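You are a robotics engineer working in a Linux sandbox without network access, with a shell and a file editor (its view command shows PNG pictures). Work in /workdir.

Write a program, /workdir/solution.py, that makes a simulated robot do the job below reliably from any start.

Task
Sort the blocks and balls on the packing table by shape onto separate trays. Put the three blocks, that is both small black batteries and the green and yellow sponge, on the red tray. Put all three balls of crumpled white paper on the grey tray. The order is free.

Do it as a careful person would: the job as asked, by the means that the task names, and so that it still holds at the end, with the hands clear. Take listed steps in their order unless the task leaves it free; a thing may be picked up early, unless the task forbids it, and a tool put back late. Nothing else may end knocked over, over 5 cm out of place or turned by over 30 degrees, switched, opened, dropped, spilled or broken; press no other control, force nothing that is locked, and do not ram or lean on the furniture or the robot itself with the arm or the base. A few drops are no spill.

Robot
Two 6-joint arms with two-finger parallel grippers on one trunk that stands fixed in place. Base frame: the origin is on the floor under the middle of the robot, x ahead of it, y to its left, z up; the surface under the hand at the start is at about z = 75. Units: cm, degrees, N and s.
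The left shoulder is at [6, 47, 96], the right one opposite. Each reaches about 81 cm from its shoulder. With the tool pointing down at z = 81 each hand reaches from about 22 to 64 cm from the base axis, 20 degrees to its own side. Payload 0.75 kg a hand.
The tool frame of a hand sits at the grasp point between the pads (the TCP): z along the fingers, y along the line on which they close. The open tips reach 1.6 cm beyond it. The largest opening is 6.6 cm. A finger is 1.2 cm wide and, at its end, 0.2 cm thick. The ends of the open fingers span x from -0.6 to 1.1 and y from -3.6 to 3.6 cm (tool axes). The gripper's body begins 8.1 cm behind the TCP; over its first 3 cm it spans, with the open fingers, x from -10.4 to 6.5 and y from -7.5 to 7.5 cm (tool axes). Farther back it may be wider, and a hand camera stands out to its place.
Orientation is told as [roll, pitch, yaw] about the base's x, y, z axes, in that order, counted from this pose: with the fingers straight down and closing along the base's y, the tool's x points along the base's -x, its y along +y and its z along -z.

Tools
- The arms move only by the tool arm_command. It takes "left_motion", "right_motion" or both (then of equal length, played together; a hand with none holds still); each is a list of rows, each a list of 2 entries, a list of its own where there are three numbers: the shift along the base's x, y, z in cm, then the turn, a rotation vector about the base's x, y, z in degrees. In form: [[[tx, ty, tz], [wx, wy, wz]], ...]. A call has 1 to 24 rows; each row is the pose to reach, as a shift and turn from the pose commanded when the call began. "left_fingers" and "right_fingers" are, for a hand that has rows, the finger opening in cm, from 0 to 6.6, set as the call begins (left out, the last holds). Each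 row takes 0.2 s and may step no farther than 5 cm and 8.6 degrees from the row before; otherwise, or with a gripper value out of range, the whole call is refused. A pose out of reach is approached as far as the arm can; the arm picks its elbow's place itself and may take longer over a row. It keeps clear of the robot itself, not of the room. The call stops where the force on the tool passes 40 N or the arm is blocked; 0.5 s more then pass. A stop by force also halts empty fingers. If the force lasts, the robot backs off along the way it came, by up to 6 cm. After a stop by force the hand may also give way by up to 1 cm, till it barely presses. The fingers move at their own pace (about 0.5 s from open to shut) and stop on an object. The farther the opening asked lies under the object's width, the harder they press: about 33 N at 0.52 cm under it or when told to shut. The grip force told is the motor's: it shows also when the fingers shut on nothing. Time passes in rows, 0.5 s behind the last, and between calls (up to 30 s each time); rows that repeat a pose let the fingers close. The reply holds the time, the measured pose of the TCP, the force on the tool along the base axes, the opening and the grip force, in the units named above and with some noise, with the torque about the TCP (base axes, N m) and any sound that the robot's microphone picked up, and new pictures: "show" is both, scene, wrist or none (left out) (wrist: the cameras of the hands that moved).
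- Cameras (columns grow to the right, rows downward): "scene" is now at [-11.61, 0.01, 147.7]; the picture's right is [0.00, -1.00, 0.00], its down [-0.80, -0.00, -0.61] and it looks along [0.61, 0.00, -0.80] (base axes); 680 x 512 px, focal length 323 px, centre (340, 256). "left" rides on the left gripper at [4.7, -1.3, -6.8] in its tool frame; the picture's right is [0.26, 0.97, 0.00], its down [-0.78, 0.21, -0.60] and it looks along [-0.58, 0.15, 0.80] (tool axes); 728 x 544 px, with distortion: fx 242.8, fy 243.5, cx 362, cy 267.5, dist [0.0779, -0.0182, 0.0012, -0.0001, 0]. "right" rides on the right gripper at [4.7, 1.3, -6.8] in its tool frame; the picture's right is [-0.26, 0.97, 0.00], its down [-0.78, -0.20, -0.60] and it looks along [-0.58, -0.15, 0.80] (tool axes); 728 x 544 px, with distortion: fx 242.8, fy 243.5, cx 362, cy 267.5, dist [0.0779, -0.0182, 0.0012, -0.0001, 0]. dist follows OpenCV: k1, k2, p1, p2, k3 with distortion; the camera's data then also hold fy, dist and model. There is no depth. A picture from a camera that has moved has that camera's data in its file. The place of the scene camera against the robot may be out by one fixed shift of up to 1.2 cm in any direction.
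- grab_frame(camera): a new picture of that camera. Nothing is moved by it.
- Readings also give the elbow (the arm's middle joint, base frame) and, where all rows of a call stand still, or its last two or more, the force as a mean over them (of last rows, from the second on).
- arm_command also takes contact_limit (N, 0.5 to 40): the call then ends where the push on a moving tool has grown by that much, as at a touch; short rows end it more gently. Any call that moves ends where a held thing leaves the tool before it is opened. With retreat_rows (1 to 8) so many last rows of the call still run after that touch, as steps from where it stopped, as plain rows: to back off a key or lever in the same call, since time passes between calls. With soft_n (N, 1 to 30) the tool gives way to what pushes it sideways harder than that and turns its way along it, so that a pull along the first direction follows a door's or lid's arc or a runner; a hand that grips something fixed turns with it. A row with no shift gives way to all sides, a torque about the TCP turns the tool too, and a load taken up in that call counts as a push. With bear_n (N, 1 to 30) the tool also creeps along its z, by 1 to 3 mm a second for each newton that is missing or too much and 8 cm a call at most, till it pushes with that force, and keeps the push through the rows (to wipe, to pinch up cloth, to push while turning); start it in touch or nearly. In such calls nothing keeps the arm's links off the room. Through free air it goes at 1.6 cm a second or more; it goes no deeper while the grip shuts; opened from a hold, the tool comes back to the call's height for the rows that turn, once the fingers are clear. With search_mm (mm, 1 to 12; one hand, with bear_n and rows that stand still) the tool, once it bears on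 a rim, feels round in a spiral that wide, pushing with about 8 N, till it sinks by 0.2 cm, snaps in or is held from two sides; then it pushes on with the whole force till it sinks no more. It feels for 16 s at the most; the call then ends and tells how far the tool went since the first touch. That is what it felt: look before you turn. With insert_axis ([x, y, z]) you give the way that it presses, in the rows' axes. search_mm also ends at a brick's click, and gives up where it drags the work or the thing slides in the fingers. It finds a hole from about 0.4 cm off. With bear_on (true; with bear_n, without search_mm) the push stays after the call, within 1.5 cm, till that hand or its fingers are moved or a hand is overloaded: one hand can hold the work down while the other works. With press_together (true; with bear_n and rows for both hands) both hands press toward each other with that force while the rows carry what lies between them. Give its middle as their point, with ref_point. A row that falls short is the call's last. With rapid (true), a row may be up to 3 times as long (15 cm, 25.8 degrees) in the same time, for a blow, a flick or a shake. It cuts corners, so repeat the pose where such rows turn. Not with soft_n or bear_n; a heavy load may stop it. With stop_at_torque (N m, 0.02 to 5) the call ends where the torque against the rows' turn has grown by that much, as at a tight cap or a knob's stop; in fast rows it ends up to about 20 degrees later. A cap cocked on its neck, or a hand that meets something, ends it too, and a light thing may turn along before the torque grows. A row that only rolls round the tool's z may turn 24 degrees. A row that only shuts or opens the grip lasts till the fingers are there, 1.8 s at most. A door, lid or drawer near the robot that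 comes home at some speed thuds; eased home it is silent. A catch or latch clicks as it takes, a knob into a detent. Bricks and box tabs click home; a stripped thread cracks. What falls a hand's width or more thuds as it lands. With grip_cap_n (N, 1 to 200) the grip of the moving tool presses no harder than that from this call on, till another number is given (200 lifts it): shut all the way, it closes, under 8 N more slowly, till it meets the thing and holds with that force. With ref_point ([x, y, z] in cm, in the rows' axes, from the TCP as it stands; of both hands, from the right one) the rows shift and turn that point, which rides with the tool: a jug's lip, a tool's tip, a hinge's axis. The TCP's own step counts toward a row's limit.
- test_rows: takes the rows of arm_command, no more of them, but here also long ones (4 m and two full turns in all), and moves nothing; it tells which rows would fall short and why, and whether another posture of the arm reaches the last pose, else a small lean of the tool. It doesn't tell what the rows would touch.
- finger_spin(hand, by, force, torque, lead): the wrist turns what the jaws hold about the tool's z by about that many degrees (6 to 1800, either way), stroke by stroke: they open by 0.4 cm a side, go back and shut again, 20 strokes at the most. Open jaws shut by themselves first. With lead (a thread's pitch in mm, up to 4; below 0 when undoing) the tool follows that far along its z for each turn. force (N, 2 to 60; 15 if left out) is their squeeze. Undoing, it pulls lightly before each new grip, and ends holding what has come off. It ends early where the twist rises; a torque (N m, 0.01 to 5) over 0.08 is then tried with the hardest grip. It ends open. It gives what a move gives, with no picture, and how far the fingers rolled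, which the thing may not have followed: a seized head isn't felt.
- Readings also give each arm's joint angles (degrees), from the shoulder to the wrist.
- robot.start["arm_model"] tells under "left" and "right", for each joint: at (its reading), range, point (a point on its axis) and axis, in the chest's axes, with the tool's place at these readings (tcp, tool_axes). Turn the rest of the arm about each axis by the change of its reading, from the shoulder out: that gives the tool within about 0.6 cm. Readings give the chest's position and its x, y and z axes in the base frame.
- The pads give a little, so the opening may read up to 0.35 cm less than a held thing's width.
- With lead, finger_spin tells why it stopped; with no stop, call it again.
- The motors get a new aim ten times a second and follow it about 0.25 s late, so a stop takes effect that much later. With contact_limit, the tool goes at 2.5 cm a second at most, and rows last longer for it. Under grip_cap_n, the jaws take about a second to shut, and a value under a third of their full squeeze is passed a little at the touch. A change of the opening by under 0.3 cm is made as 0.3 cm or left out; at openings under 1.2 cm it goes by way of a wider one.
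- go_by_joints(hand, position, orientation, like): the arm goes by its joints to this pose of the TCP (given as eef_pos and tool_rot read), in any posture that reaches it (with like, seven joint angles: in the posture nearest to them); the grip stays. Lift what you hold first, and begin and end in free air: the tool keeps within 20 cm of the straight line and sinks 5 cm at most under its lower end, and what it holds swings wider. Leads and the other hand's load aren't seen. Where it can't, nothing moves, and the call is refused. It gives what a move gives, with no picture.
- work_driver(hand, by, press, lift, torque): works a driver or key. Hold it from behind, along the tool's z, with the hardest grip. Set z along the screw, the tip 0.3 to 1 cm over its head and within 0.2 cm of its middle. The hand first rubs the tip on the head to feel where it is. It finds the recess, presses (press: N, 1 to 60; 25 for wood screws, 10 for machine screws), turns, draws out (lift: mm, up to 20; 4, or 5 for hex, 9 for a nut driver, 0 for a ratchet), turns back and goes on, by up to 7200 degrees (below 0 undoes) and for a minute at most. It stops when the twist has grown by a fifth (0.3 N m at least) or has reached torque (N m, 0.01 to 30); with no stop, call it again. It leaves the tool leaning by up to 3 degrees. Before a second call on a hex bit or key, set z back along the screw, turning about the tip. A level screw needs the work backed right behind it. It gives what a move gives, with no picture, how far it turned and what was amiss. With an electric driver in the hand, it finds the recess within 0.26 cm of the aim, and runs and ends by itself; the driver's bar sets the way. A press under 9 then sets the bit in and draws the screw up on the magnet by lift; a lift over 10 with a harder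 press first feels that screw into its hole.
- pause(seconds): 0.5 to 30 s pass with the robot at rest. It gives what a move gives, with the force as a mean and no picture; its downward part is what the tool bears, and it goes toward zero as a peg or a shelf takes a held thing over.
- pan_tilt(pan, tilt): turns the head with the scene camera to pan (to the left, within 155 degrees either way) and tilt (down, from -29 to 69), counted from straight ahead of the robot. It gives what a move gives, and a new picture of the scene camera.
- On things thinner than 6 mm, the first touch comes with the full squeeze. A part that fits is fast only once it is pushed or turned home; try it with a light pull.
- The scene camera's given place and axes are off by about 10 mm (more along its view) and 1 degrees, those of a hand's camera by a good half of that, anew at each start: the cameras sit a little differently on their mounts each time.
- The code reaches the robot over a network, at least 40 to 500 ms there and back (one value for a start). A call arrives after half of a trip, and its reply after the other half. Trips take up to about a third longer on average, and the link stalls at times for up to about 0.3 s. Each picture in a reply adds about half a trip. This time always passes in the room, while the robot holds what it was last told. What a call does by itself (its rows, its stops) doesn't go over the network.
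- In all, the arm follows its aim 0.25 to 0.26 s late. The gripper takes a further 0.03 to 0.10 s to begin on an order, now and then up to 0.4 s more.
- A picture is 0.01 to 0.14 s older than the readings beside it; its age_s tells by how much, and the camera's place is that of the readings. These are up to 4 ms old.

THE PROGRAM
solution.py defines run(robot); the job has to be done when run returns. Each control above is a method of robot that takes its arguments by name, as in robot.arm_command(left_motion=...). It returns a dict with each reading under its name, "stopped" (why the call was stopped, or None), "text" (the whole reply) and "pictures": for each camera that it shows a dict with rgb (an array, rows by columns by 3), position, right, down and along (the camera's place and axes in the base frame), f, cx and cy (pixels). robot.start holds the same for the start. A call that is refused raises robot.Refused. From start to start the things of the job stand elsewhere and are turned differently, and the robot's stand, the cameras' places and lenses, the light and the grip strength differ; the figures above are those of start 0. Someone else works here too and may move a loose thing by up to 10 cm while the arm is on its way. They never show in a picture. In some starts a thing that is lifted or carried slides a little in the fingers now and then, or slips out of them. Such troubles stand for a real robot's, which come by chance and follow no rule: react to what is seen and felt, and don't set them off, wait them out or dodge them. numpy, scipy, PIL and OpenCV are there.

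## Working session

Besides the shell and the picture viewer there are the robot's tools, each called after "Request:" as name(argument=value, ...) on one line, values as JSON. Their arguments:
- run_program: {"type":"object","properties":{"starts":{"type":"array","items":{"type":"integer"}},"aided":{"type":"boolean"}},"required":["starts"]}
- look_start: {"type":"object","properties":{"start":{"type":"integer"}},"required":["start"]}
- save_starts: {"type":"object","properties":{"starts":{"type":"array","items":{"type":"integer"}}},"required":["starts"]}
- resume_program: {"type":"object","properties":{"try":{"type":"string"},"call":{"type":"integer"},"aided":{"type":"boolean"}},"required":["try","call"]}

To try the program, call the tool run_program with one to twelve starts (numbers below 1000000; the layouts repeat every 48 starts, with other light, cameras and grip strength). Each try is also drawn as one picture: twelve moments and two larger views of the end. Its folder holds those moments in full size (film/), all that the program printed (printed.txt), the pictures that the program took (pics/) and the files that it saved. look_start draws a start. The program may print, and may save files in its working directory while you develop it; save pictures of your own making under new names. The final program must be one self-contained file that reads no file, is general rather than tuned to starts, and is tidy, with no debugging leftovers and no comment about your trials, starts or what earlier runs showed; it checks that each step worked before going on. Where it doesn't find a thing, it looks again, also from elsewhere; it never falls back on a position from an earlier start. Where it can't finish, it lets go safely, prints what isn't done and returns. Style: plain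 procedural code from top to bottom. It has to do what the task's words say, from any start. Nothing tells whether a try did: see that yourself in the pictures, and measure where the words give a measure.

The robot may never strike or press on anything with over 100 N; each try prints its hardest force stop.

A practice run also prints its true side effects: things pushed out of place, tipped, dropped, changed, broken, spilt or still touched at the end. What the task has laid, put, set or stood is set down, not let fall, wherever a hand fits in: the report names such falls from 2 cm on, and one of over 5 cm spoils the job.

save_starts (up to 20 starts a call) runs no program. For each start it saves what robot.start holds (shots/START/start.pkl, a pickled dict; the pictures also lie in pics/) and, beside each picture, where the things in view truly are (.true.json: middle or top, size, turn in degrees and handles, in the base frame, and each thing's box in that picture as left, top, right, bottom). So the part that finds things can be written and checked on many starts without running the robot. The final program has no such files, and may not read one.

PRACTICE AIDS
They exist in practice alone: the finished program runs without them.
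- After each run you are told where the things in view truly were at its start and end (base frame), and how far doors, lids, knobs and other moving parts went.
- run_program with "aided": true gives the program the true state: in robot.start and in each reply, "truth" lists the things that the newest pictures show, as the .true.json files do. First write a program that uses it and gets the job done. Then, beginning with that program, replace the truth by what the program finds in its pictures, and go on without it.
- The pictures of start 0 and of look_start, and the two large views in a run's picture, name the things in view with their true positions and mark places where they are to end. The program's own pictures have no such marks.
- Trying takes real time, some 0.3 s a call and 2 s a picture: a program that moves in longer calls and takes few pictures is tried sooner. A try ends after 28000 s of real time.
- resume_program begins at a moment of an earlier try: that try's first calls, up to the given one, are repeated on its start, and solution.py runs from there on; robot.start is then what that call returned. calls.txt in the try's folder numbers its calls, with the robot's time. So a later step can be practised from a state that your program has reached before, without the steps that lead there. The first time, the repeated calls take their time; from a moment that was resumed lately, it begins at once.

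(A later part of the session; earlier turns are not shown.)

View /tmp/end_1101.png

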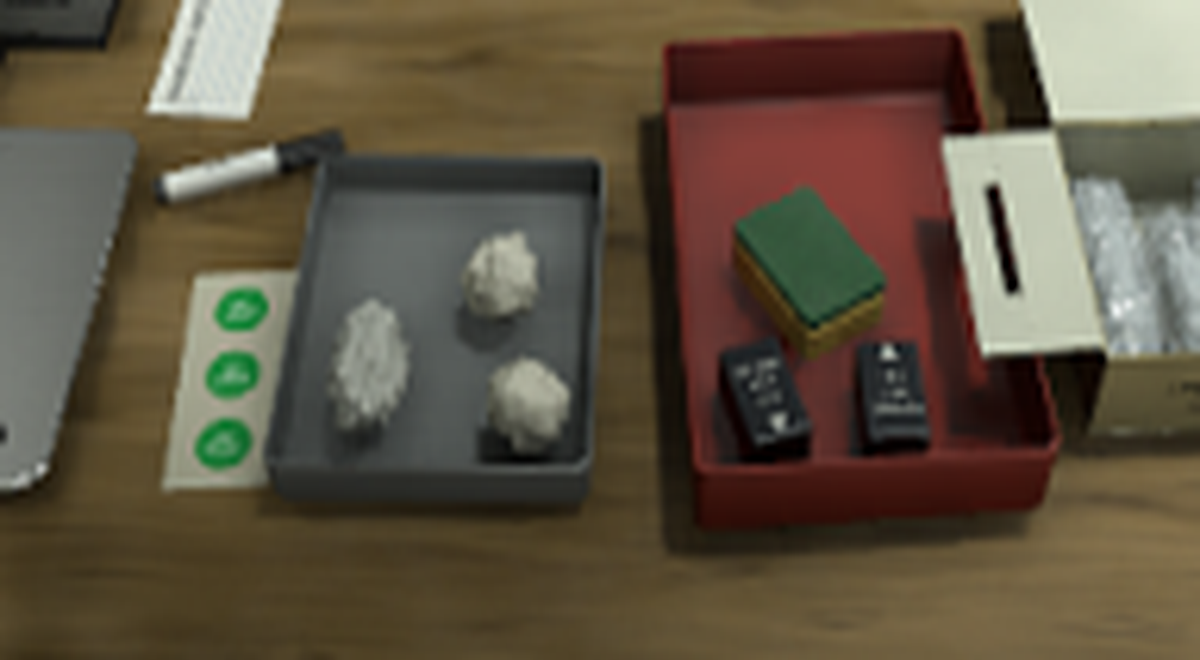

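View /tmp/ends_089.png

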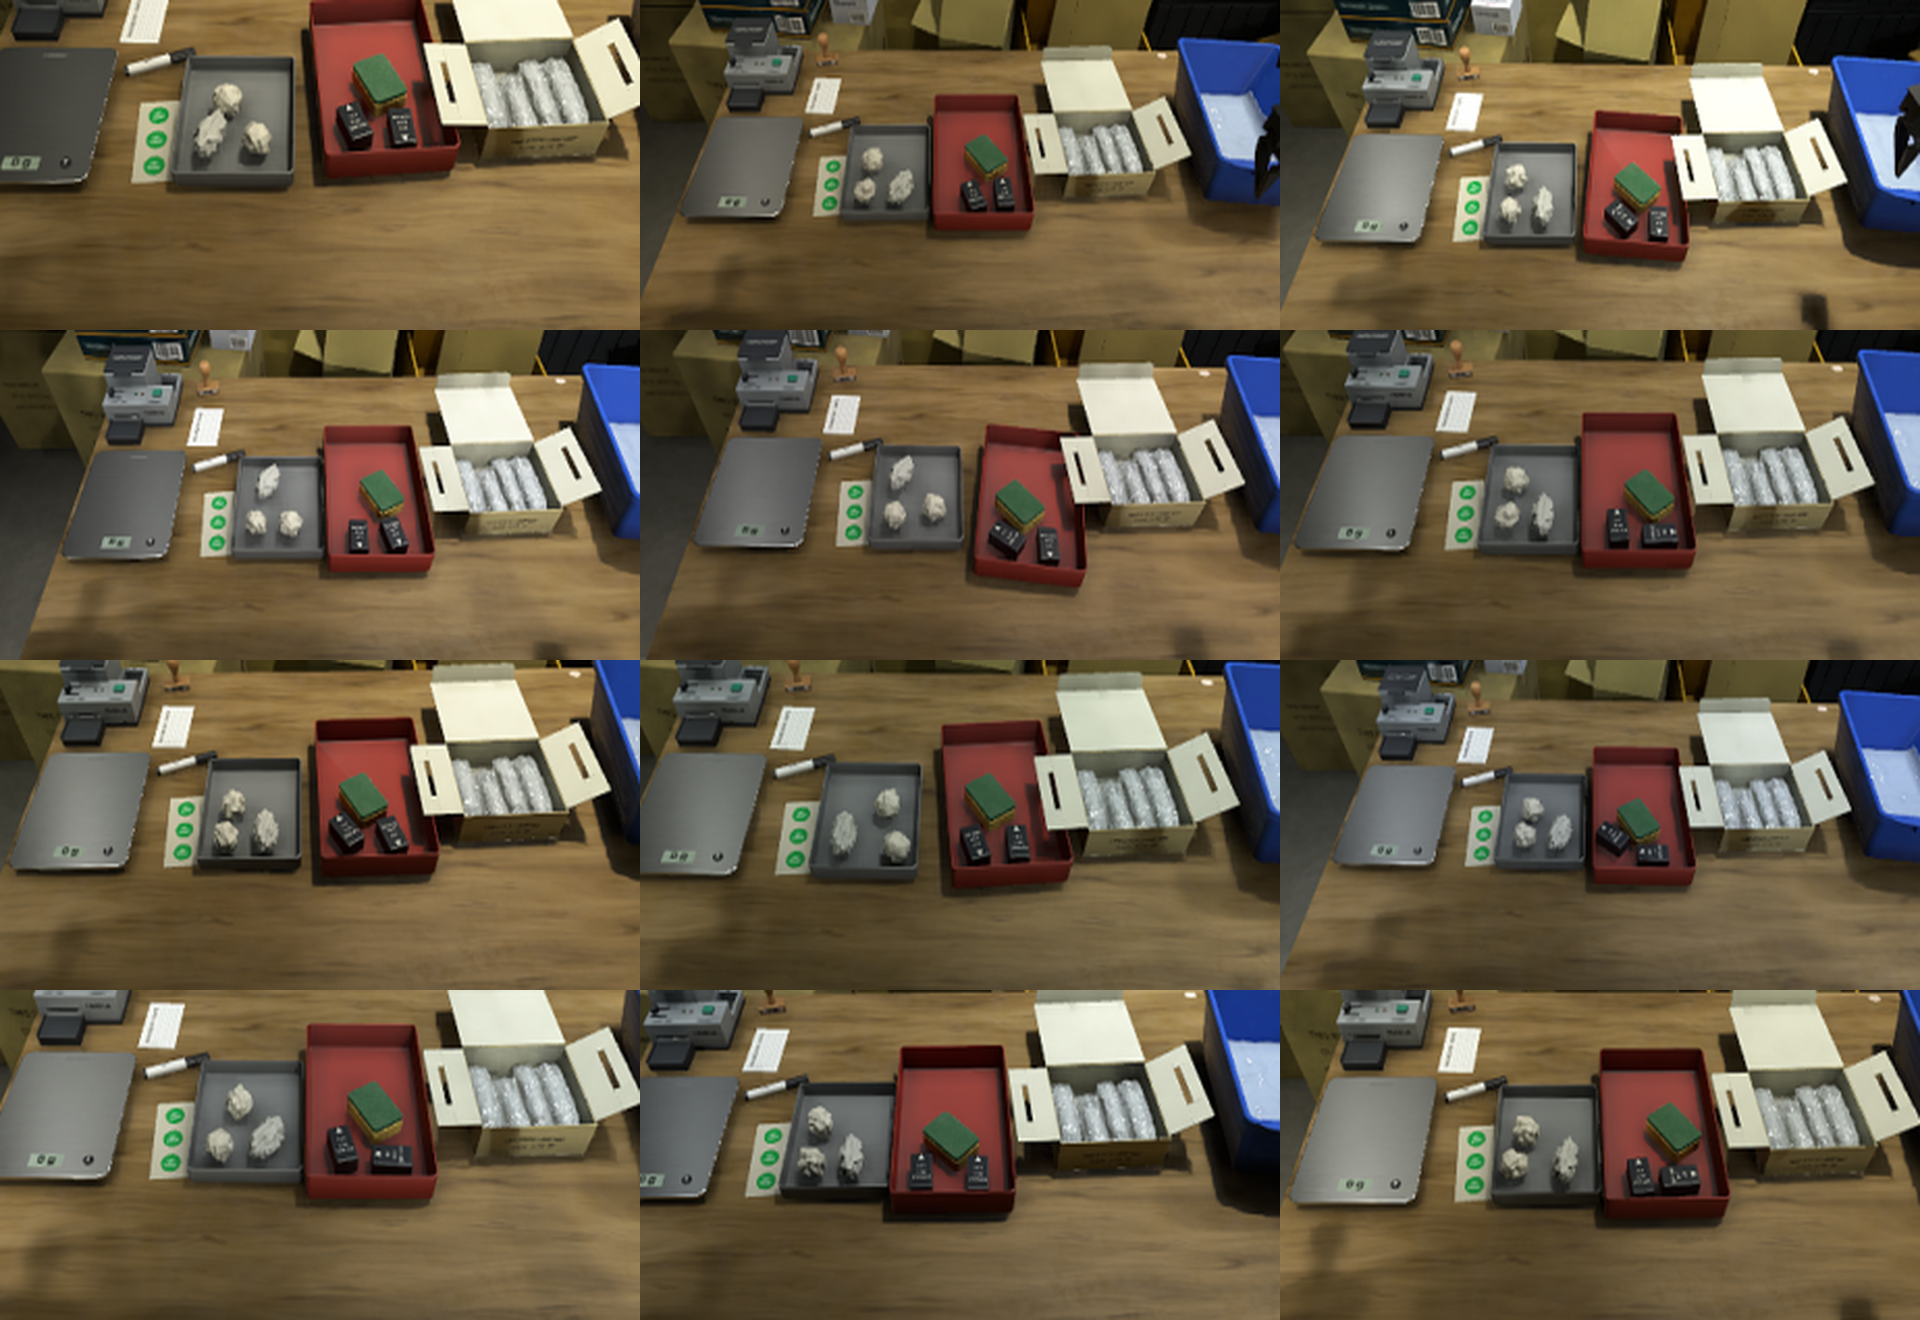

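Request:
run_program(starts=[1106,1107,1108,1109,1110,1111,1112,1113,1114,1115,1116,1117])

```text
start 1106: the program ran to its end; ended at 451 s after 292 calls; force stops 0; side effects: none; picture: runs/090_start1106/film.png
truly, at the start (base frame, cm): printer battery middle [25.5, -15.3, 76.5], turned -175.0 degrees; red tray top [60.0, -5.0, 75.3], turned -90.0 degrees; printer battery middle [32.6, 9.0, 76.5], turned -63.0 degrees; sponge middle [26.5, -31.1, 76.6]; crumpled wrapper middle [30.5, 19.3, 77.0], turned -99.0 degrees; grey tray top [58.0, 16.5, 75.4], turned -90.0 degrees; paper ball middle [25.2, -2.9, 77.2], turned -121.0 degrees; paper ball middle [37.0, 29.1, 77.2], turned -17.0 degrees; mailer box left flap middle [60.7, -20.4, 80.8], turned to 180.1 degrees (shut 0.0, open 180.0); red tray middle [60.0, -5.0, 77.5], turned -90.0 degrees; green pass sticker middle [50.0, 30.1, 75.1], turned -90.0 degrees; grey tray middle [58.0, 16.5, 76.5], turned -90.0 degrees; long wrapped lamp middle [60.6, -27.3, 77.4], turned -89.0 degrees; green pass sticker middle [55.0, 30.5, 75.1], turned -80.0 degrees; sticker sheet middle [55.0, 30.5, 75.0], turned -86.0 degrees; short wrapped lamp middle [59.3, -32.3, 77.4], turned -88.0 degrees
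truly, at the end (base frame, cm): printer battery middle [49.5, -10.4, 76.9], turned 93.0 degrees; red tray top [60.0, -5.0, 75.3], turned -90.0 degrees; printer battery middle [50.3, -1.3, 76.9], turned -70.0 degrees; sponge middle [58.9, -6.9, 77.0]; crumpled wrapper middle [53.1, 14.0, 77.4], turned -1.0 degrees; grey tray top [57.7, 16.6, 75.4], turned -90.0 degrees; paper ball middle [52.0, 21.1, 77.7], turned -141.0 degrees; paper ball middle [59.9, 19.4, 77.7], turned -52.0 degrees; mailer box right flap middle [61.7, -47.4, 82.6], turned to 152.0 degrees (shut 0.0, open 180.0); parcel scale middle [59.5, 51.5, 75.9], turned -90.0 degrees; green pass sticker middle [50.0, 30.1, 75.1], turned -90.0 degrees; long wrapped lamp middle [61.8, -41.2, 77.4], turned -88.0 degrees; long wrapped lamp middle [61.1, -36.5, 77.4], turned -88.0 degrees; green pass sticker middle [55.0, 30.5, 75.1], turned -80.0 degrees; sticker sheet middle [55.0, 30.5, 75.0], turned -86.0 degrees; short wrapped lamp middle [59.3, -32.3, 77.4], turned -88.0 degrees
truly, parts that move: mailer box left flap turns from 0 (shut) to 180 (open) degrees: 180.1 at the start, 180.1 to 180.1 on the way, 180.1 at the end; mailer box right flap turns from 0 (shut) to 180 (open) degrees: 152 at the start, 152 to 152 on the way, 152 at the end; parcel scale tare button slides from 0 (shut) to 2 (open) mm: -0 at the start, -0 to -0 on the way, -0 at the end; mailer box lid turns from 0 (shut) to 180 (open) degrees: 180.4 at the start, 180.4 to 180.4 on the way, 180.4 at the end
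Done: the blocks are on the red tray, the balls on the grey tray.

start 1107: the program ran to its end; ended at 389 s after 264 calls; force stops 0; side effects: none; picture: runs/090_start1107/film.png
truly, at the start (base frame, cm): printer battery middle [25.4, -25.4, 76.5], turned 7.0 degrees; red tray top [60.0, -15.0, 75.3], turned -90.0 degrees; printer battery middle [38.3, 5.1, 76.5], turned -167.0 degrees; sponge middle [41.8, -42.6, 76.6]; crumpled wrapper middle [25.1, 18.8, 77.0], turned 17.0 degrees; grey tray top [58.0, 6.5, 75.4], turned -90.0 degrees; paper ball middle [26.6, -12.8, 77.2], turned 51.0 degrees; paper ball middle [34.5, 28.4, 77.2], turned -41.0 degrees; green pass sticker middle [50.0, 20.1, 75.1], turned -90.0 degrees; mailer box left flap middle [60.7, -30.4, 80.8], turned to 180.1 degrees (shut 0.0, open 180.0); green pass sticker middle [55.0, 20.5, 75.1], turned -80.0 degrees; sticker sheet middle [55.0, 20.5, 75.0], turned -86.0 degrees; grey tray middle [58.0, 6.5, 76.5], turned -90.0 degrees; red tray middle [60.0, -15.0, 77.5], turned -90.0 degrees; green pass sticker middle [60.0, 20.8, 75.1], turned -70.0 degrees; long wrapped lamp middle [60.6, -37.3, 77.4], turned -89.0 degrees
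truly, at the end (base frame, cm): printer battery middle [49.5, -19.4, 76.9], turned 0.0 degrees; red tray top [60.0, -15.0, 75.3], turned -90.0 degrees; printer battery middle [52.2, -10.1, 76.9], turned 122.0 degrees; sponge middle [59.6, -17.9, 77.0]; crumpled wrapper middle [60.8, 10.6, 77.4], turned 148.0 degrees; grey tray top [58.0, 6.5, 75.4], turned -90.0 degrees; paper ball middle [53.1, 4.8, 77.7], turned 70.0 degrees; paper ball middle [50.9, 10.6, 77.7], turned -77.0 degrees; mailer box right flap middle [61.7, -57.4, 82.6], turned to 152.0 degrees (shut 0.0, open 180.0); short wrapped lamp middle [59.3, -42.3, 77.4], turned -88.0 degrees; long wrapped lamp middle [61.1, -46.5, 77.4], turned -88.0 degrees; long wrapped lamp middle [61.8, -51.2, 77.4], turned -88.0 degrees; parcel scale middle [59.5, 41.5, 75.9], turned -90.0 degrees; mailer box middle [60.9, -44.2, 78.0], turned -88.0 degrees; long wrapped lamp middle [60.6, -37.3, 77.4], turned -89.0 degrees; mailer box left flap middle [60.7, -30.4, 80.8], turned to 180.1 degrees (shut 0.0, open 180.0)
truly, parts that move: mailer box left flap turns from 0 (shut) to 180 (open) degrees: 180.1 at the start, 180.1 to 180.1 on the way, 180.1 at the end; mailer box right flap turns from 0 (shut) to 180 (open) degrees: 152 at the start, 152 to 152 on the way, 152 at the end; parcel scale tare button slides from 0 (shut) to 2 (open) mm: -0 at the start, -0 to -0 on the way, -0 at the end; mailer box lid turns from 0 (shut) to 180 (open) degrees: 180.4 at the start, 180.4 to 180.4 on the way, 180.4 at the end
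Done: the blocks are on the red tray, the balls on the grey tray.

start 1108: the program ran to its end; ended at 662 s after 523 calls; force stops 0; side effects: none; picture: runs/090_start1108/film.png
truly, at the start (base frame, cm): printer battery middle [33.8, -16.2, 76.5], turned 10.0 degrees; red tray top [65.0, 0.0, 75.3], turned -90.0 degrees; printer battery middle [40.9, 8.3, 76.5], turned -11.0 degrees; sponge middle [39.7, -31.2, 76.6]; crumpled wrapper middle [46.5, 24.8, 77.0], turned -94.0 degrees; grey tray top [63.0, 21.5, 75.4], turned -90.0 degrees; paper ball middle [28.8, 3.3, 77.2], turned -174.0 degrees; paper ball middle [43.5, 46.2, 77.2], turned -78.0 degrees; green pass sticker middle [55.0, 35.1, 75.1], turned -90.0 degrees
truly, at the end (base frame, cm): printer battery middle [55.9, -1.4, 76.9], turned -77.0 degrees; red tray top [65.8, 1.7, 75.3], turned -91.0 degrees; printer battery middle [54.9, 7.3, 76.9], turned 0.0 degrees; sponge middle [63.6, 4.7, 77.0]; crumpled wrapper middle [59.4, 19.5, 77.4], turned -13.0 degrees; grey tray top [63.5, 22.7, 75.4], turned -91.0 degrees; paper ball middle [58.2, 27.7, 77.7], turned -164.0 degrees; paper ball middle [66.0, 26.8, 77.7], turned -123.0 degrees; green pass sticker middle [55.0, 35.2, 75.1], turned -90.0 degrees; mailer box right flap middle [66.7, -42.4, 82.6], turned to 152.0 degrees (shut 0.0, open 180.0); parcel scale middle [64.5, 56.5, 75.9], turned -90.0 degrees; green pass sticker middle [60.0, 35.5, 75.1], turned -80.0 degrees; sticker sheet middle [60.0, 35.5, 75.0], turned -86.0 degrees; blue bin middle [70.0, -63.2, 81.5], turned -96.0 degrees
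truly, parts that move: mailer box right flap turns from 0 (shut) to 180 (open) degrees: 152 at the start, 152 to 152 on the way, 152 at the end; mailer box left flap turns from 0 (shut) to 180 (open) degrees: 180.1 at the start, 180.1 to 180.1 on the way, 180.1 at the end; parcel scale tare button slides from 0 (shut) to 2 (open) mm: -0 at the start, -0 to -0 on the way, -0 at the end
Done: the blocks are on the red tray, the balls on the grey tray.

start 1109: the program ran to its end; ended at 427 s after 257 calls; force stops 0; side effects: none; picture: runs/090_start1109/film.png
truly, at the start (base frame, cm): printer battery middle [28.1, -17.7, 76.5], turned 13.0 degrees; red tray top [64.3, -6.7, 75.3], turned -93.0 degrees; printer battery middle [27.6, 5.6, 76.5], turned -34.0 degrees; sponge middle [35.9, -31.1, 76.6]; crumpled wrapper middle [23.9, 20.0, 77.0], turned -66.0 degrees; grey tray top [58.0, 16.5, 75.4], turned -90.0 degrees; paper ball middle [38.4, -4.0, 77.2], turned -89.0 degrees; paper ball middle [40.3, 25.8, 77.2], turned 162.0 degrees; green pass sticker middle [50.0, 30.1, 75.1], turned -90.0 degrees; grey tray middle [58.0, 16.5, 76.5], turned -90.0 degrees; green pass sticker middle [55.0, 30.5, 75.1], turned -80.0 degrees; sticker sheet middle [55.0, 30.5, 75.0], turned -86.0 degrees; green pass sticker middle [60.0, 30.8, 75.1], turned -70.0 degrees; parcel scale tare button middle [48.8, 44.0, 76.9], slid to -0.0 (shut 0.0, open 0.2); mailer box left flap middle [60.7, -20.4, 80.8], turned to 180.1 degrees (shut 0.0, open 180.0)
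truly, at the end (base frame, cm): printer battery middle [55.5, -2.0, 76.9], turned -47.0 degrees; red tray top [64.3, -6.7, 75.3], turned -93.0 degrees; printer battery middle [53.8, -10.7, 76.9], turned -94.0 degrees; sponge middle [63.7, -6.6, 77.0]; crumpled wrapper middle [55.6, 21.6, 77.4], turned -2.0 degrees; grey tray top [58.0, 16.5, 75.4], turned -90.0 degrees; paper ball middle [51.9, 14.0, 77.7], turned -66.0 degrees; paper ball middle [60.3, 13.5, 77.7], turned 143.0 degrees; parcel scale tare button middle [48.8, 44.0, 76.9], slid to -0.0 (shut 0.0, open 0.2); mailer box right flap middle [61.7, -47.4, 82.6], turned to 152.0 degrees (shut 0.0, open 180.0); parcel scale middle [59.5, 51.5, 75.9], turned -90.0 degrees; green pass sticker middle [50.0, 30.1, 75.1], turned -90.0 degrees; long wrapped lamp middle [61.8, -41.2, 77.4], turned -88.0 degrees; green pass sticker middle [55.0, 30.5, 75.1], turned -80.0 degrees; sticker sheet middle [55.0, 30.5, 75.0], turned -86.0 degrees; long wrapped lamp middle [61.1, -36.5, 77.4], turned -88.0 degrees
truly, parts that move: parcel scale tare button slides from 0 (shut) to 2 (open) mm: -0 at the start, -0 to -0 on the way, -0 at the end; mailer box left flap turns from 0 (shut) to 180 (open) degrees: 180.1 at the start, 180.1 to 180.1 on the way, 180.1 at the end; mailer box right flap turns from 0 (shut) to 180 (open) degrees: 152 at the start, 152 to 152 on the way, 152 at the end; mailer box lid turns from 0 (shut) to 180 (open) degrees: 180.4 at the start, 180.4 to 180.4 on the way, 180.4 at the end
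Done: the blocks are on the red tray, the balls on the grey tray.

start 1110: the program ran to its end; ended at 383 s after 245 calls; force stops 0; side effects: none; picture: runs/090_start1110/film.png
truly, at the start (base frame, cm): printer battery middle [29.8, -8.2, 76.5], turned -108.0 degrees; red tray top [64.6, -13.0, 75.3], turned -93.0 degrees; printer battery middle [28.7, 6.7, 76.5], turned -41.0 degrees; sponge middle [26.9, -39.9, 76.6]; crumpled wrapper middle [22.6, 18.0, 77.0], turned 24.0 degrees; grey tray top [53.0, 11.5, 75.4], turned -90.0 degrees; paper ball middle [42.0, -9.1, 77.2], turned 169.0 degrees; paper ball middle [34.8, 30.3, 77.2], turned 121.0 degrees; mailer box left flap middle [55.7, -25.4, 80.8], turned to 180.1 degrees (shut 0.0, open 180.0); green pass sticker middle [45.0, 25.1, 75.1], turned -90.0 degrees; grey tray middle [53.0, 11.5, 76.5], turned -90.0 degrees; long wrapped lamp middle [55.6, -32.3, 77.4], turned -89.0 degrees; green pass sticker middle [50.0, 25.5, 75.1], turned -80.0 degrees; sticker sheet middle [50.0, 25.5, 75.0], turned -86.0 degrees; red tray middle [64.6, -13.0, 77.5], turned -93.0 degrees; short wrapped lamp middle [54.3, -37.3, 77.4], turned -88.0 degrees
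truly, at the end (base frame, cm): printer battery middle [54.0, -15.4, 76.9], turned -88.0 degrees; red tray top [64.6, -13.0, 75.3], turned -93.0 degrees; printer battery middle [55.6, -6.9, 76.9], turned -55.0 degrees; sponge middle [63.4, -11.8, 77.0]; crumpled wrapper middle [56.7, 15.3, 77.4], turned 146.0 degrees; grey tray top [53.0, 11.5, 75.4], turned -90.0 degrees; paper ball middle [48.1, 7.9, 77.7], turned -174.0 degrees; paper ball middle [47.0, 15.3, 77.7], turned 93.0 degrees; mailer box right flap middle [56.7, -52.4, 82.6], turned to 152.0 degrees (shut 0.0, open 180.0); parcel scale middle [54.5, 46.5, 75.9], turned -90.0 degrees; long wrapped lamp middle [56.8, -46.2, 77.4], turned -88.0 degrees; long wrapped lamp middle [56.1, -41.5, 77.4], turned -88.0 degrees; short wrapped lamp middle [54.3, -37.3, 77.4], turned -88.0 degrees; mailer box middle [55.9, -39.2, 78.0], turned -88.0 degrees; long wrapped lamp middle [55.6, -32.3, 77.4], turned -89.0 degrees; green pass sticker middle [45.0, 25.1, 75.1], turned -90.0 degrees
truly, parts that move: mailer box left flap turns from 0 (shut) to 180 (open) degrees: 180.1 at the start, 180.1 to 180.1 on the way, 180.1 at the end; parcel scale tare button slides from 0 (shut) to 2 (open) mm: -0 at the start, -0 to -0 on the way, -0 at the end; mailer box right flap turns from 0 (shut) to 180 (open) degrees: 152 at the start, 152 to 152 on the way, 152 at the end; mailer box lid turns from 0 (shut) to 180 (open) degrees: 180.4 at the start, 180.4 to 180.4 on the way, 180.4 at the end
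Done: the blocks are on the red tray, the balls on the grey tray.

start 1111: the program ran to its end; ended at 413 s after 272 calls; force stops 0; side effects: none; picture: runs/090_start1111/film.png
truly, at the start (base frame, cm): printer battery middle [24.1, -20.6, 76.5], turned 24.0 degrees; red tray top [60.0, -15.0, 75.3], turned -90.0 degrees; printer battery middle [36.6, 2.1, 76.5], turned 165.0 degrees; sponge middle [32.2, -33.1, 76.6]; crumpled wrapper middle [33.4, 15.6, 77.0], turned 148.0 degrees; grey tray top [58.0, 6.5, 75.4], turned -90.0 degrees; paper ball middle [25.8, -6.4, 77.2], turned 4.0 degrees; paper ball middle [36.2, 30.7, 77.2], turned -74.0 degrees; red tray middle [60.0, -15.0, 77.5], turned -90.0 degrees; mailer box left flap middle [60.7, -30.4, 80.8], turned to 180.1 degrees (shut 0.0, open 180.0); green pass sticker middle [50.0, 20.1, 75.1], turned -90.0 degrees; grey tray middle [58.0, 6.5, 76.5], turned -90.0 degrees; long wrapped lamp middle [60.6, -37.3, 77.4], turned -89.0 degrees; green pass sticker middle [55.0, 20.5, 75.1], turned -80.0 degrees; sticker sheet middle [55.0, 20.5, 75.0], turned -86.0 degrees; parcel scale tare button middle [48.8, 34.0, 76.9], slid to -0.0 (shut 0.0, open 0.2)
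truly, at the end (base frame, cm): printer battery middle [66.5, -18.1, 76.9], turned -82.0 degrees; red tray top [59.8, -15.1, 75.3], turned -90.0 degrees; printer battery middle [50.0, -10.5, 76.9], turned 115.0 degrees; sponge middle [54.1, -17.9, 77.0]; crumpled wrapper middle [54.0, 3.2, 77.4], turned 154.0 degrees; grey tray top [57.8, 6.6, 75.4], turned -90.0 degrees; paper ball middle [64.3, 8.5, 77.7], turned 104.0 degrees; paper ball middle [56.0, 10.9, 77.7], turned -108.0 degrees; mailer box right flap middle [61.7, -57.4, 82.6], turned to 152.0 degrees (shut 0.0, open 180.0); short wrapped lamp middle [59.3, -42.3, 77.4], turned -88.0 degrees; long wrapped lamp middle [61.1, -46.5, 77.4], turned -88.0 degrees; long wrapped lamp middle [61.8, -51.2, 77.4], turned -88.0 degrees; mailer box middle [60.9, -44.2, 78.0], turned -88.0 degrees; long wrapped lamp middle [60.6, -37.3, 77.4], turned -89.0 degrees; parcel scale middle [59.5, 41.5, 75.9], turned -90.0 degrees; mailer box left flap middle [60.7, -30.4, 80.8], turned to 180.1 degrees (shut 0.0, open 180.0)
truly, parts that move: mailer box left flap turns from 0 (shut) to 180 (open) degrees: 180.1 at the start, 180.1 to 180.1 on the way, 180.1 at the end; parcel scale tare button slides from 0 (shut) to 2 (open) mm: -0 at the start, -0 to -0 on the way, -0 at the end; mailer box right flap turns from 0 (shut) to 180 (open) degrees: 152 at the start, 152 to 152 on the way, 152 at the end; mailer box lid turns from 0 (shut) to 180 (open) degrees: 180.4 at the start, 180.4 to 180.4 on the way, 180.4 at the end
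Done: the blocks are on the red tray, the balls on the grey tray.

start 1112: the program ran to its end; ended at 380 s after 244 calls; force stops 0; side effects: none; picture: runs/090_start1112/film.png
truly, at the start (base frame, cm): printer battery middle [29.9, -23.6, 76.5], turned 137.0 degrees; red tray top [55.0, -5.0, 75.3], turned -90.0 degrees; printer battery middle [26.1, 17.6, 76.5], turned -107.0 degrees; sponge middle [34.4, -35.5, 76.6]; crumpled wrapper middle [34.4, 29.1, 77.0], turned -127.0 degrees; grey tray top [53.0, 16.5, 75.4], turned -90.0 degrees; paper ball middle [25.8, 5.9, 77.2], turned 52.0 degrees; paper ball middle [28.7, 41.9, 77.2], turned -146.0 degrees; mailer box left flap middle [55.7, -20.4, 80.8], turned to 180.1 degrees (shut 0.0, open 180.0); green pass sticker middle [45.0, 30.1, 75.1], turned -90.0 degrees; red tray middle [55.0, -5.0, 77.5], turned -90.0 degrees; green pass sticker middle [50.0, 30.5, 75.1], turned -80.0 degrees; sticker sheet middle [50.0, 30.5, 75.0], turned -86.0 degrees; grey tray middle [53.0, 16.5, 76.5], turned -90.0 degrees; long wrapped lamp middle [55.6, -27.3, 77.4], turned -89.0 degrees; green pass sticker middle [55.0, 30.8, 75.1], turned -70.0 degrees
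truly, at the end (base frame, cm): printer battery middle [44.3, -9.8, 76.9], turned 178.0 degrees; red tray top [55.0, -5.0, 75.3], turned -90.0 degrees; printer battery middle [45.0, -1.1, 76.9], turned -172.0 degrees; sponge middle [53.0, -6.4, 77.0]; crumpled wrapper middle [49.9, 13.1, 77.4], turned 174.0 degrees; grey tray top [53.0, 16.5, 75.4], turned -90.0 degrees; paper ball middle [46.7, 21.3, 77.7], turned 36.0 degrees; paper ball middle [54.5, 20.8, 77.7], turned 161.0 degrees; mailer box right flap middle [56.7, -47.4, 82.6], turned to 152.0 degrees (shut 0.0, open 180.0); parcel scale middle [54.5, 51.5, 75.9], turned -90.0 degrees; long wrapped lamp middle [56.8, -41.2, 77.4], turned -88.0 degrees; green pass sticker middle [45.0, 30.1, 75.1], turned -90.0 degrees; long wrapped lamp middle [56.1, -36.5, 77.4], turned -88.0 degrees; blue bin middle [59.9, -68.2, 81.5], turned -96.0 degrees; short wrapped lamp middle [54.3, -32.3, 77.4], turned -88.0 degrees; mailer box middle [55.9, -34.2, 78.0], turned -88.0 degrees
truly, parts that move: mailer box left flap turns from 0 (shut) to 180 (open) degrees: 180.1 at the start, 180.1 to 180.1 on the way, 180.1 at the end; parcel scale tare button slides from 0 (shut) to 2 (open) mm: -0 at the start, -0 to -0 on the way, -0 at the end; mailer box right flap turns from 0 (shut) to 180 (open) degrees: 152 at the start, 152 to 152 on the way, 152 at the end; mailer box lid turns from 0 (shut) to 180 (open) degrees: 180.4 at the start, 180.4 to 180.4 on the way, 180.4 at the end
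Done: the blocks are on the red tray, the balls on the grey tray.

start 1113: the program ran to its end; ended at 425 s after 260 calls; force stops 0; side effects: none; picture: runs/090_start1113/film.png
truly, at the start (base frame, cm): printer battery middle [45.8, -26.9, 76.5], turned 44.0 degrees; red tray top [60.0, -10.0, 75.3], turned -90.0 degrees; printer battery middle [25.7, 6.8, 76.5], turned -93.0 degrees; sponge middle [25.6, -28.5, 76.6]; crumpled wrapper middle [38.6, 15.4, 77.0], turned 130.0 degrees; grey tray top [58.0, 11.5, 75.4], turned -90.0 degrees; paper ball middle [28.4, -0.7, 77.2], turned -171.0 degrees; paper ball middle [30.8, 33.4, 77.2], turned -133.0 degrees; green pass sticker middle [50.0, 25.1, 75.1], turned -90.0 degrees; mailer box left flap middle [60.7, -25.4, 80.8], turned to 180.1 degrees (shut 0.0, open 180.0); green pass sticker middle [55.0, 25.5, 75.1], turned -80.0 degrees; sticker sheet middle [55.0, 25.5, 75.0], turned -86.0 degrees; grey tray middle [58.0, 11.5, 76.5], turned -90.0 degrees; green pass sticker middle [60.0, 25.8, 75.1], turned -70.0 degrees; red tray middle [60.0, -10.0, 77.5], turned -90.0 degrees; long wrapped lamp middle [60.6, -32.3, 77.4], turned -89.0 degrees
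truly, at the end (base frame, cm): printer battery middle [48.9, -4.4, 76.9], turned 109.0 degrees; red tray top [59.9, -10.0, 75.3], turned -90.0 degrees; printer battery middle [47.9, -13.5, 76.9], turned 0.0 degrees; sponge middle [56.9, -12.6, 77.0]; crumpled wrapper middle [52.8, 8.4, 77.4], turned 154.0 degrees; grey tray top [57.7, 11.7, 75.4], turned -90.0 degrees; paper ball middle [51.7, 15.4, 77.7], turned -174.0 degrees; paper ball middle [60.3, 15.2, 77.7], turned -147.0 degrees; parcel scale tare button middle [48.8, 39.0, 76.9], slid to -0.0 (shut 0.0, open 0.2); mailer box right flap middle [61.7, -52.4, 82.6], turned to 152.0 degrees (shut 0.0, open 180.0); long wrapped lamp middle [61.8, -46.2, 77.4], turned -88.0 degrees; parcel scale middle [59.5, 46.5, 75.9], turned -90.0 degrees; long wrapped lamp middle [61.1, -41.5, 77.4], turned -88.0 degrees; short wrapped lamp middle [59.3, -37.3, 77.4], turned -88.0 degrees; mailer box middle [60.9, -39.2, 78.0], turned -88.0 degrees; long wrapped lamp middle [60.6, -32.3, 77.4], turned -89.0 degrees
truly, parts that move: mailer box left flap turns from 0 (shut) to 180 (open) degrees: 180.1 at the start, 180.1 to 180.1 on the way, 180.1 at the end; mailer box right flap turns from 0 (shut) to 180 (open) degrees: 152 at the start, 152 to 152 on the way, 152 at the end; parcel scale tare button slides from 0 (shut) to 2 (open) mm: -0 at the start, -0 to -0 on the way, -0 at the end
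Done: the blocks are on the red tray, the balls on the grey tray.

start 1114: the program ran to its end; ended at 436 s after 247 calls; force stops 0; side effects: none; picture: runs/090_start1114/film.png
truly, at the start (base frame, cm): printer battery middle [29.2, -15.0, 76.5], turned -150.0 degrees; red tray top [65.0, 0.0, 75.3], turned -90.0 degrees; printer battery middle [42.7, 11.4, 76.5], turned -46.0 degrees; sponge middle [47.7, -18.9, 76.6]; crumpled wrapper middle [35.3, 26.8, 77.0], turned -103.0 degrees; grey tray top [63.0, 21.5, 75.4], turned -90.0 degrees; paper ball middle [33.2, 12.6, 77.2], turned -146.0 degrees; paper ball middle [29.4, 38.4, 77.2], turned -32.0 degrees; green pass sticker middle [55.0, 35.1, 75.1], turned -90.0 degrees; green pass sticker middle [60.0, 35.5, 75.1], turned -80.0 degrees; sticker sheet middle [60.0, 35.5, 75.0], turned -86.0 degrees; grey tray middle [63.0, 21.5, 76.5], turned -90.0 degrees; green pass sticker middle [65.0, 35.8, 75.1], turned -70.0 degrees; mailer box left flap middle [65.7, -15.4, 80.8], turned to 180.1 degrees (shut 0.0, open 180.0)
truly, at the end (base frame, cm): printer battery middle [52.4, -5.3, 76.9], turned -179.0 degrees; red tray top [64.4, -0.3, 75.3], turned -90.0 degrees; printer battery middle [54.5, 4.4, 76.9], turned -97.0 degrees; sponge middle [62.2, -2.5, 77.0]; crumpled wrapper middle [58.0, 18.6, 77.4], turned -22.0 degrees; grey tray top [63.0, 21.5, 75.4], turned -90.0 degrees; paper ball middle [56.6, 26.3, 77.7], turned -173.0 degrees; paper ball middle [64.8, 22.3, 77.3], turned -47.0 degrees; parcel scale tare button middle [53.8, 49.0, 76.9], slid to -0.0 (shut 0.0, open 0.2); green pass sticker middle [55.0, 35.1, 75.1], turned -90.0 degrees; mailer box right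 flap middle [66.7, -42.4, 82.6], turned to 152.0 degrees (shut 0.0, open 180.0); parcel scale middle [64.5, 56.5, 75.9], turned -90.0 degrees; green pass sticker middle [60.0, 35.5, 75.1], turned -80.0 degrees; sticker sheet middle [60.0, 35.5, 75.0], turned -86.0 degrees
truly, parts that move: mailer box left flap turns from 0 (shut) to 180 (open) degrees: 180.1 at the start, 180.1 to 180.1 on the way, 180.1 at the end; mailer box right flap turns from 0 (shut) to 180 (open) degrees: 152 at the start, 152 to 152 on the way, 152 at the end; parcel scale tare button slides from 0 (shut) to 2 (open) mm: -0 at the start, -0 to -0 on the way, -0 at the end
Done: the blocks are on the red tray, the balls on the grey tray.

start 1115: the program ran to its end; ended at 481 s after 270 calls; force stops 0; side effects: none; picture: runs/090_start1115/film.png
truly, at the start (base frame, cm): printer battery middle [28.3, -26.6, 76.5], turned -3.0 degrees; red tray top [60.0, -10.0, 75.3], turned -90.0 degrees; printer battery middle [34.7, 14.1, 76.5], turned 116.0 degrees; sponge middle [38.4, -41.6, 76.6]; crumpled wrapper middle [28.8, 25.6, 77.0], turned 148.0 degrees; grey tray top [58.0, 11.5, 75.4], turned -90.0 degrees; paper ball middle [34.4, -5.7, 77.2], turned -116.0 degrees; paper ball middle [42.3, 26.6, 77.2], turned -172.0 degrees; red tray middle [60.0, -10.0, 77.5], turned -90.0 degrees; mailer box left flap middle [60.7, -25.4, 80.8], turned to 180.1 degrees (shut 0.0, open 180.0); green pass sticker middle [50.0, 25.1, 75.1], turned -90.0 degrees; grey tray middle [58.0, 11.5, 76.5], turned -90.0 degrees; green pass sticker middle [55.0, 25.5, 75.1], turned -80.0 degrees; sticker sheet middle [55.0, 25.5, 75.0], turned -86.0 degrees; long wrapped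 lamp middle [60.6, -32.3, 77.4], turned -89.0 degrees; parcel scale tare button middle [48.7, 39.1, 76.9], slid to -0.0 (shut 0.0, open 0.2)
truly, at the end (base frame, cm): printer battery middle [49.5, -13.5, 76.9], turned -4.0 degrees; red tray top [60.0, -10.0, 75.3], turned -90.0 degrees; printer battery middle [50.2, -4.1, 76.9], turned -78.0 degrees; sponge middle [58.3, -11.2, 77.0]; crumpled wrapper middle [53.6, 7.9, 77.4], turned 164.0 degrees; grey tray top [58.0, 11.5, 75.4], turned -90.0 degrees; paper ball middle [60.2, 15.4, 77.7], turned -84.0 degrees; paper ball middle [51.6, 16.4, 77.7], turned 150.0 degrees; parcel scale tare button middle [48.7, 39.1, 76.9], slid to -0.0 (shut 0.0, open 0.2); mailer box right flap middle [61.7, -52.4, 82.6], turned to 152.0 degrees (shut 0.0, open 180.0); parcel scale middle [59.5, 46.5, 75.9], turned -90.0 degrees; long wrapped lamp middle [61.8, -46.1, 77.4], turned -88.0 degrees; long wrapped lamp middle [61.1, -41.5, 77.4], turned -88.0 degrees; short wrapped lamp middle [59.3, -37.3, 77.4], turned -88.0 degrees; mailer box middle [61.0, -39.2, 78.0], turned -88.0 degrees; long wrapped lamp middle [60.6, -32.3, 77.4], turned -89.0 degrees
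truly, parts that move: mailer box left flap turns from 0 (shut) to 180 (open) degrees: 180.1 at the start, 180.1 to 180.1 on the way, 180.1 at the end; parcel scale tare button slides from 0 (shut) to 2 (open) mm: -0 at the start, -0 to -0 on the way, -0 at the end; mailer box right flap turns from 0 (shut) to 180 (open) degrees: 152 at the start, 152 to 152 on the way, 152 at the end; mailer box lid turns from 0 (shut) to 180 (open) degrees: 180.4 at the start, 180.4 to 180.4 on the way, 180.4 at the end
Done: the blocks are on the red tray, the balls on the grey tray.

start 1116: the program ran to its end; ended at 464 s after 262 calls; force stops 0; side effects: none; picture: runs/090_start1116/film.png
truly, at the start (base frame, cm): printer battery middle [24.3, -12.1, 76.5], turned 49.0 degrees; red tray top [55.0, -5.0, 75.3], turned -90.0 degrees; printer battery middle [27.3, 12.4, 76.5], turned 71.0 degrees; sponge middle [27.5, -28.2, 76.6]; crumpled wrapper middle [33.9, 25.1, 76.8], turned 67.0 degrees; grey tray top [53.0, 16.5, 75.4], turned -90.0 degrees; paper ball middle [29.7, 3.0, 77.2], turned 8.0 degrees; paper ball middle [28.1, 33.5, 77.2], turned -40.0 degrees; green pass sticker middle [45.0, 30.1, 75.1], turned -90.0 degrees; green pass sticker middle [50.0, 30.5, 75.1], turned -80.0 degrees; sticker sheet middle [50.0, 30.5, 75.0], turned -86.0 degrees; grey tray middle [53.0, 16.5, 76.5], turned -90.0 degrees; green pass sticker middle [55.0, 30.8, 75.1], turned -70.0 degrees; parcel scale tare button middle [43.8, 44.0, 76.9], slid to -0.0 (shut 0.0, open 0.2); marker pen middle [66.0, 32.0, 75.9], turned -70.0 degrees; parcel scale middle [54.5, 51.5, 75.9], turned -90.0 degrees
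truly, at the end (base frame, cm): printer battery middle [54.9, -7.7, 76.9], turned -33.0 degrees; red tray top [55.0, -5.0, 75.3], turned -90.0 degrees; printer battery middle [43.7, 0.1, 76.9], turned 90.0 degrees; sponge middle [42.6, -8.3, 77.0]; crumpled wrapper middle [48.2, 12.6, 77.2], turned 162.0 degrees; grey tray top [53.0, 16.5, 75.4], turned -90.0 degrees; paper ball middle [46.8, 20.0, 77.7], turned 17.0 degrees; paper ball middle [54.4, 20.0, 77.7], turned -53.0 degrees; mailer box right flap middle [56.7, -47.4, 82.6], turned to 152.0 degrees (shut 0.0, open 180.0); parcel scale middle [54.5, 51.5, 75.9], turned -90.0 degrees; long wrapped lamp middle [56.8, -41.2, 77.4], turned -88.0 degrees; long wrapped lamp middle [56.1, -36.5, 77.4], turned -88.0 degrees; blue bin middle [59.9, -68.2, 81.5], turned -96.0 degrees; green pass sticker middle [45.0, 30.1, 75.1], turned -90.0 degrees; short wrapped lamp middle [54.3, -32.3, 77.4], turned -88.0 degrees; mailer box middle [55.9, -34.2, 78.0], turned -88.0 degrees
truly, parts that move: parcel scale tare button slides from 0 (shut) to 2 (open) mm: -0 at the start, -0 to -0 on the way, -0 at the end; mailer box left flap turns from 0 (shut) to 180 (open) degrees: 180.1 at the start, 180.1 to 180.1 on the way, 180.1 at the end; mailer box right flap turns from 0 (shut) to 180 (open) degrees: 152 at the start, 152 to 152 on the way, 152 at the end; mailer box lid turns from 0 (shut) to 180 (open) degrees: 180.4 at the start, 180.4 to 180.4 on the way, 180.4 at the end
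Done: the blocks are on the red tray, the balls on the grey tray.

start 1117: the program ran to its end; ended at 436 s after 259 calls; force stops 0; side effects: none; picture: runs/090_start1117/film.png
truly, at the start (base frame, cm): printer battery middle [27.4, -12.1, 76.5], turned -89.0 degrees; red tray top [60.0, -5.0, 75.3], turned -90.0 degrees; printer battery middle [40.2, 11.4, 76.5], turned 128.0 degrees; sponge middle [40.6, -30.1, 76.6]; crumpled wrapper middle [34.5, 22.0, 77.0], turned 62.0 degrees; grey tray top [58.0, 16.5, 75.4], turned -90.0 degrees; paper ball middle [33.8, 2.8, 77.2], turned -31.0 degrees; paper ball middle [38.1, 35.5, 77.2], turned 151.0 degrees; green pass sticker middle [50.0, 30.1, 75.1], turned -90.0 degrees; green pass sticker middle [55.0, 30.5, 75.1], turned -80.0 degrees; sticker sheet middle [55.0, 30.5, 75.0], turned -86.0 degrees; parcel scale tare button middle [48.8, 44.0, 76.9], slid to -0.0 (shut 0.0, open 0.2); green pass sticker middle [60.0, 30.8, 75.1], turned -70.0 degrees; grey tray middle [58.0, 16.5, 76.5], turned -90.0 degrees; mailer box left flap middle [60.7, -20.4, 80.8], turned to 180.1 degrees (shut 0.0, open 180.0); parcel scale middle [59.5, 51.5, 75.9], turned -90.0 degrees
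truly, at the end (base frame, cm): printer battery middle [47.9, -8.7, 76.9], turned 2.0 degrees; red tray top [59.6, -4.9, 75.3], turned -90.0 degrees; printer battery middle [48.0, 0.2, 76.9], turned 0.0 degrees; sponge middle [56.5, -5.6, 77.0]; crumpled wrapper middle [52.9, 12.7, 77.4], turned 171.0 degrees; grey tray top [58.0, 16.5, 75.4], turned -90.0 degrees; paper ball middle [50.8, 20.4, 77.7], turned -26.0 degrees; paper ball middle [57.6, 20.6, 77.7], turned 112.0 degrees; mailer box right flap middle [61.7, -47.4, 82.6], turned to 152.0 degrees (shut 0.0, open 180.0); parcel scale middle [59.5, 51.5, 75.9], turned -90.0 degrees; green pass sticker middle [50.0, 30.1, 75.1], turned -90.0 degrees; long wrapped lamp middle [61.8, -41.2, 77.4], turned -88.0 degrees; long wrapped lamp middle [61.1, -36.5, 77.4], turned -88.0 degrees; green pass sticker middle [55.0, 30.5, 75.1], turned -80.0 degrees; sticker sheet middle [55.0, 30.5, 75.0], turned -86.0 degrees; short wrapped lamp middle [59.3, -32.3, 77.4], turned -88.0 degrees
truly, parts that move: parcel scale tare button slides from 0 (shut) to 2 (open) mm: -0 at the start, -0 to -0 on the way, -0 at the end; mailer box left flap turns from 0 (shut) to 180 (open) degrees: 180.1 at the start, 180.1 to 180.1 on the way, 180.1 at the end; mailer box right flap turns from 0 (shut) to 180 (open) degrees: 152 at the start, 152 to 152 on the way, 152 at the end
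Done: the blocks are on the red tray, the balls on the grey tray.
```

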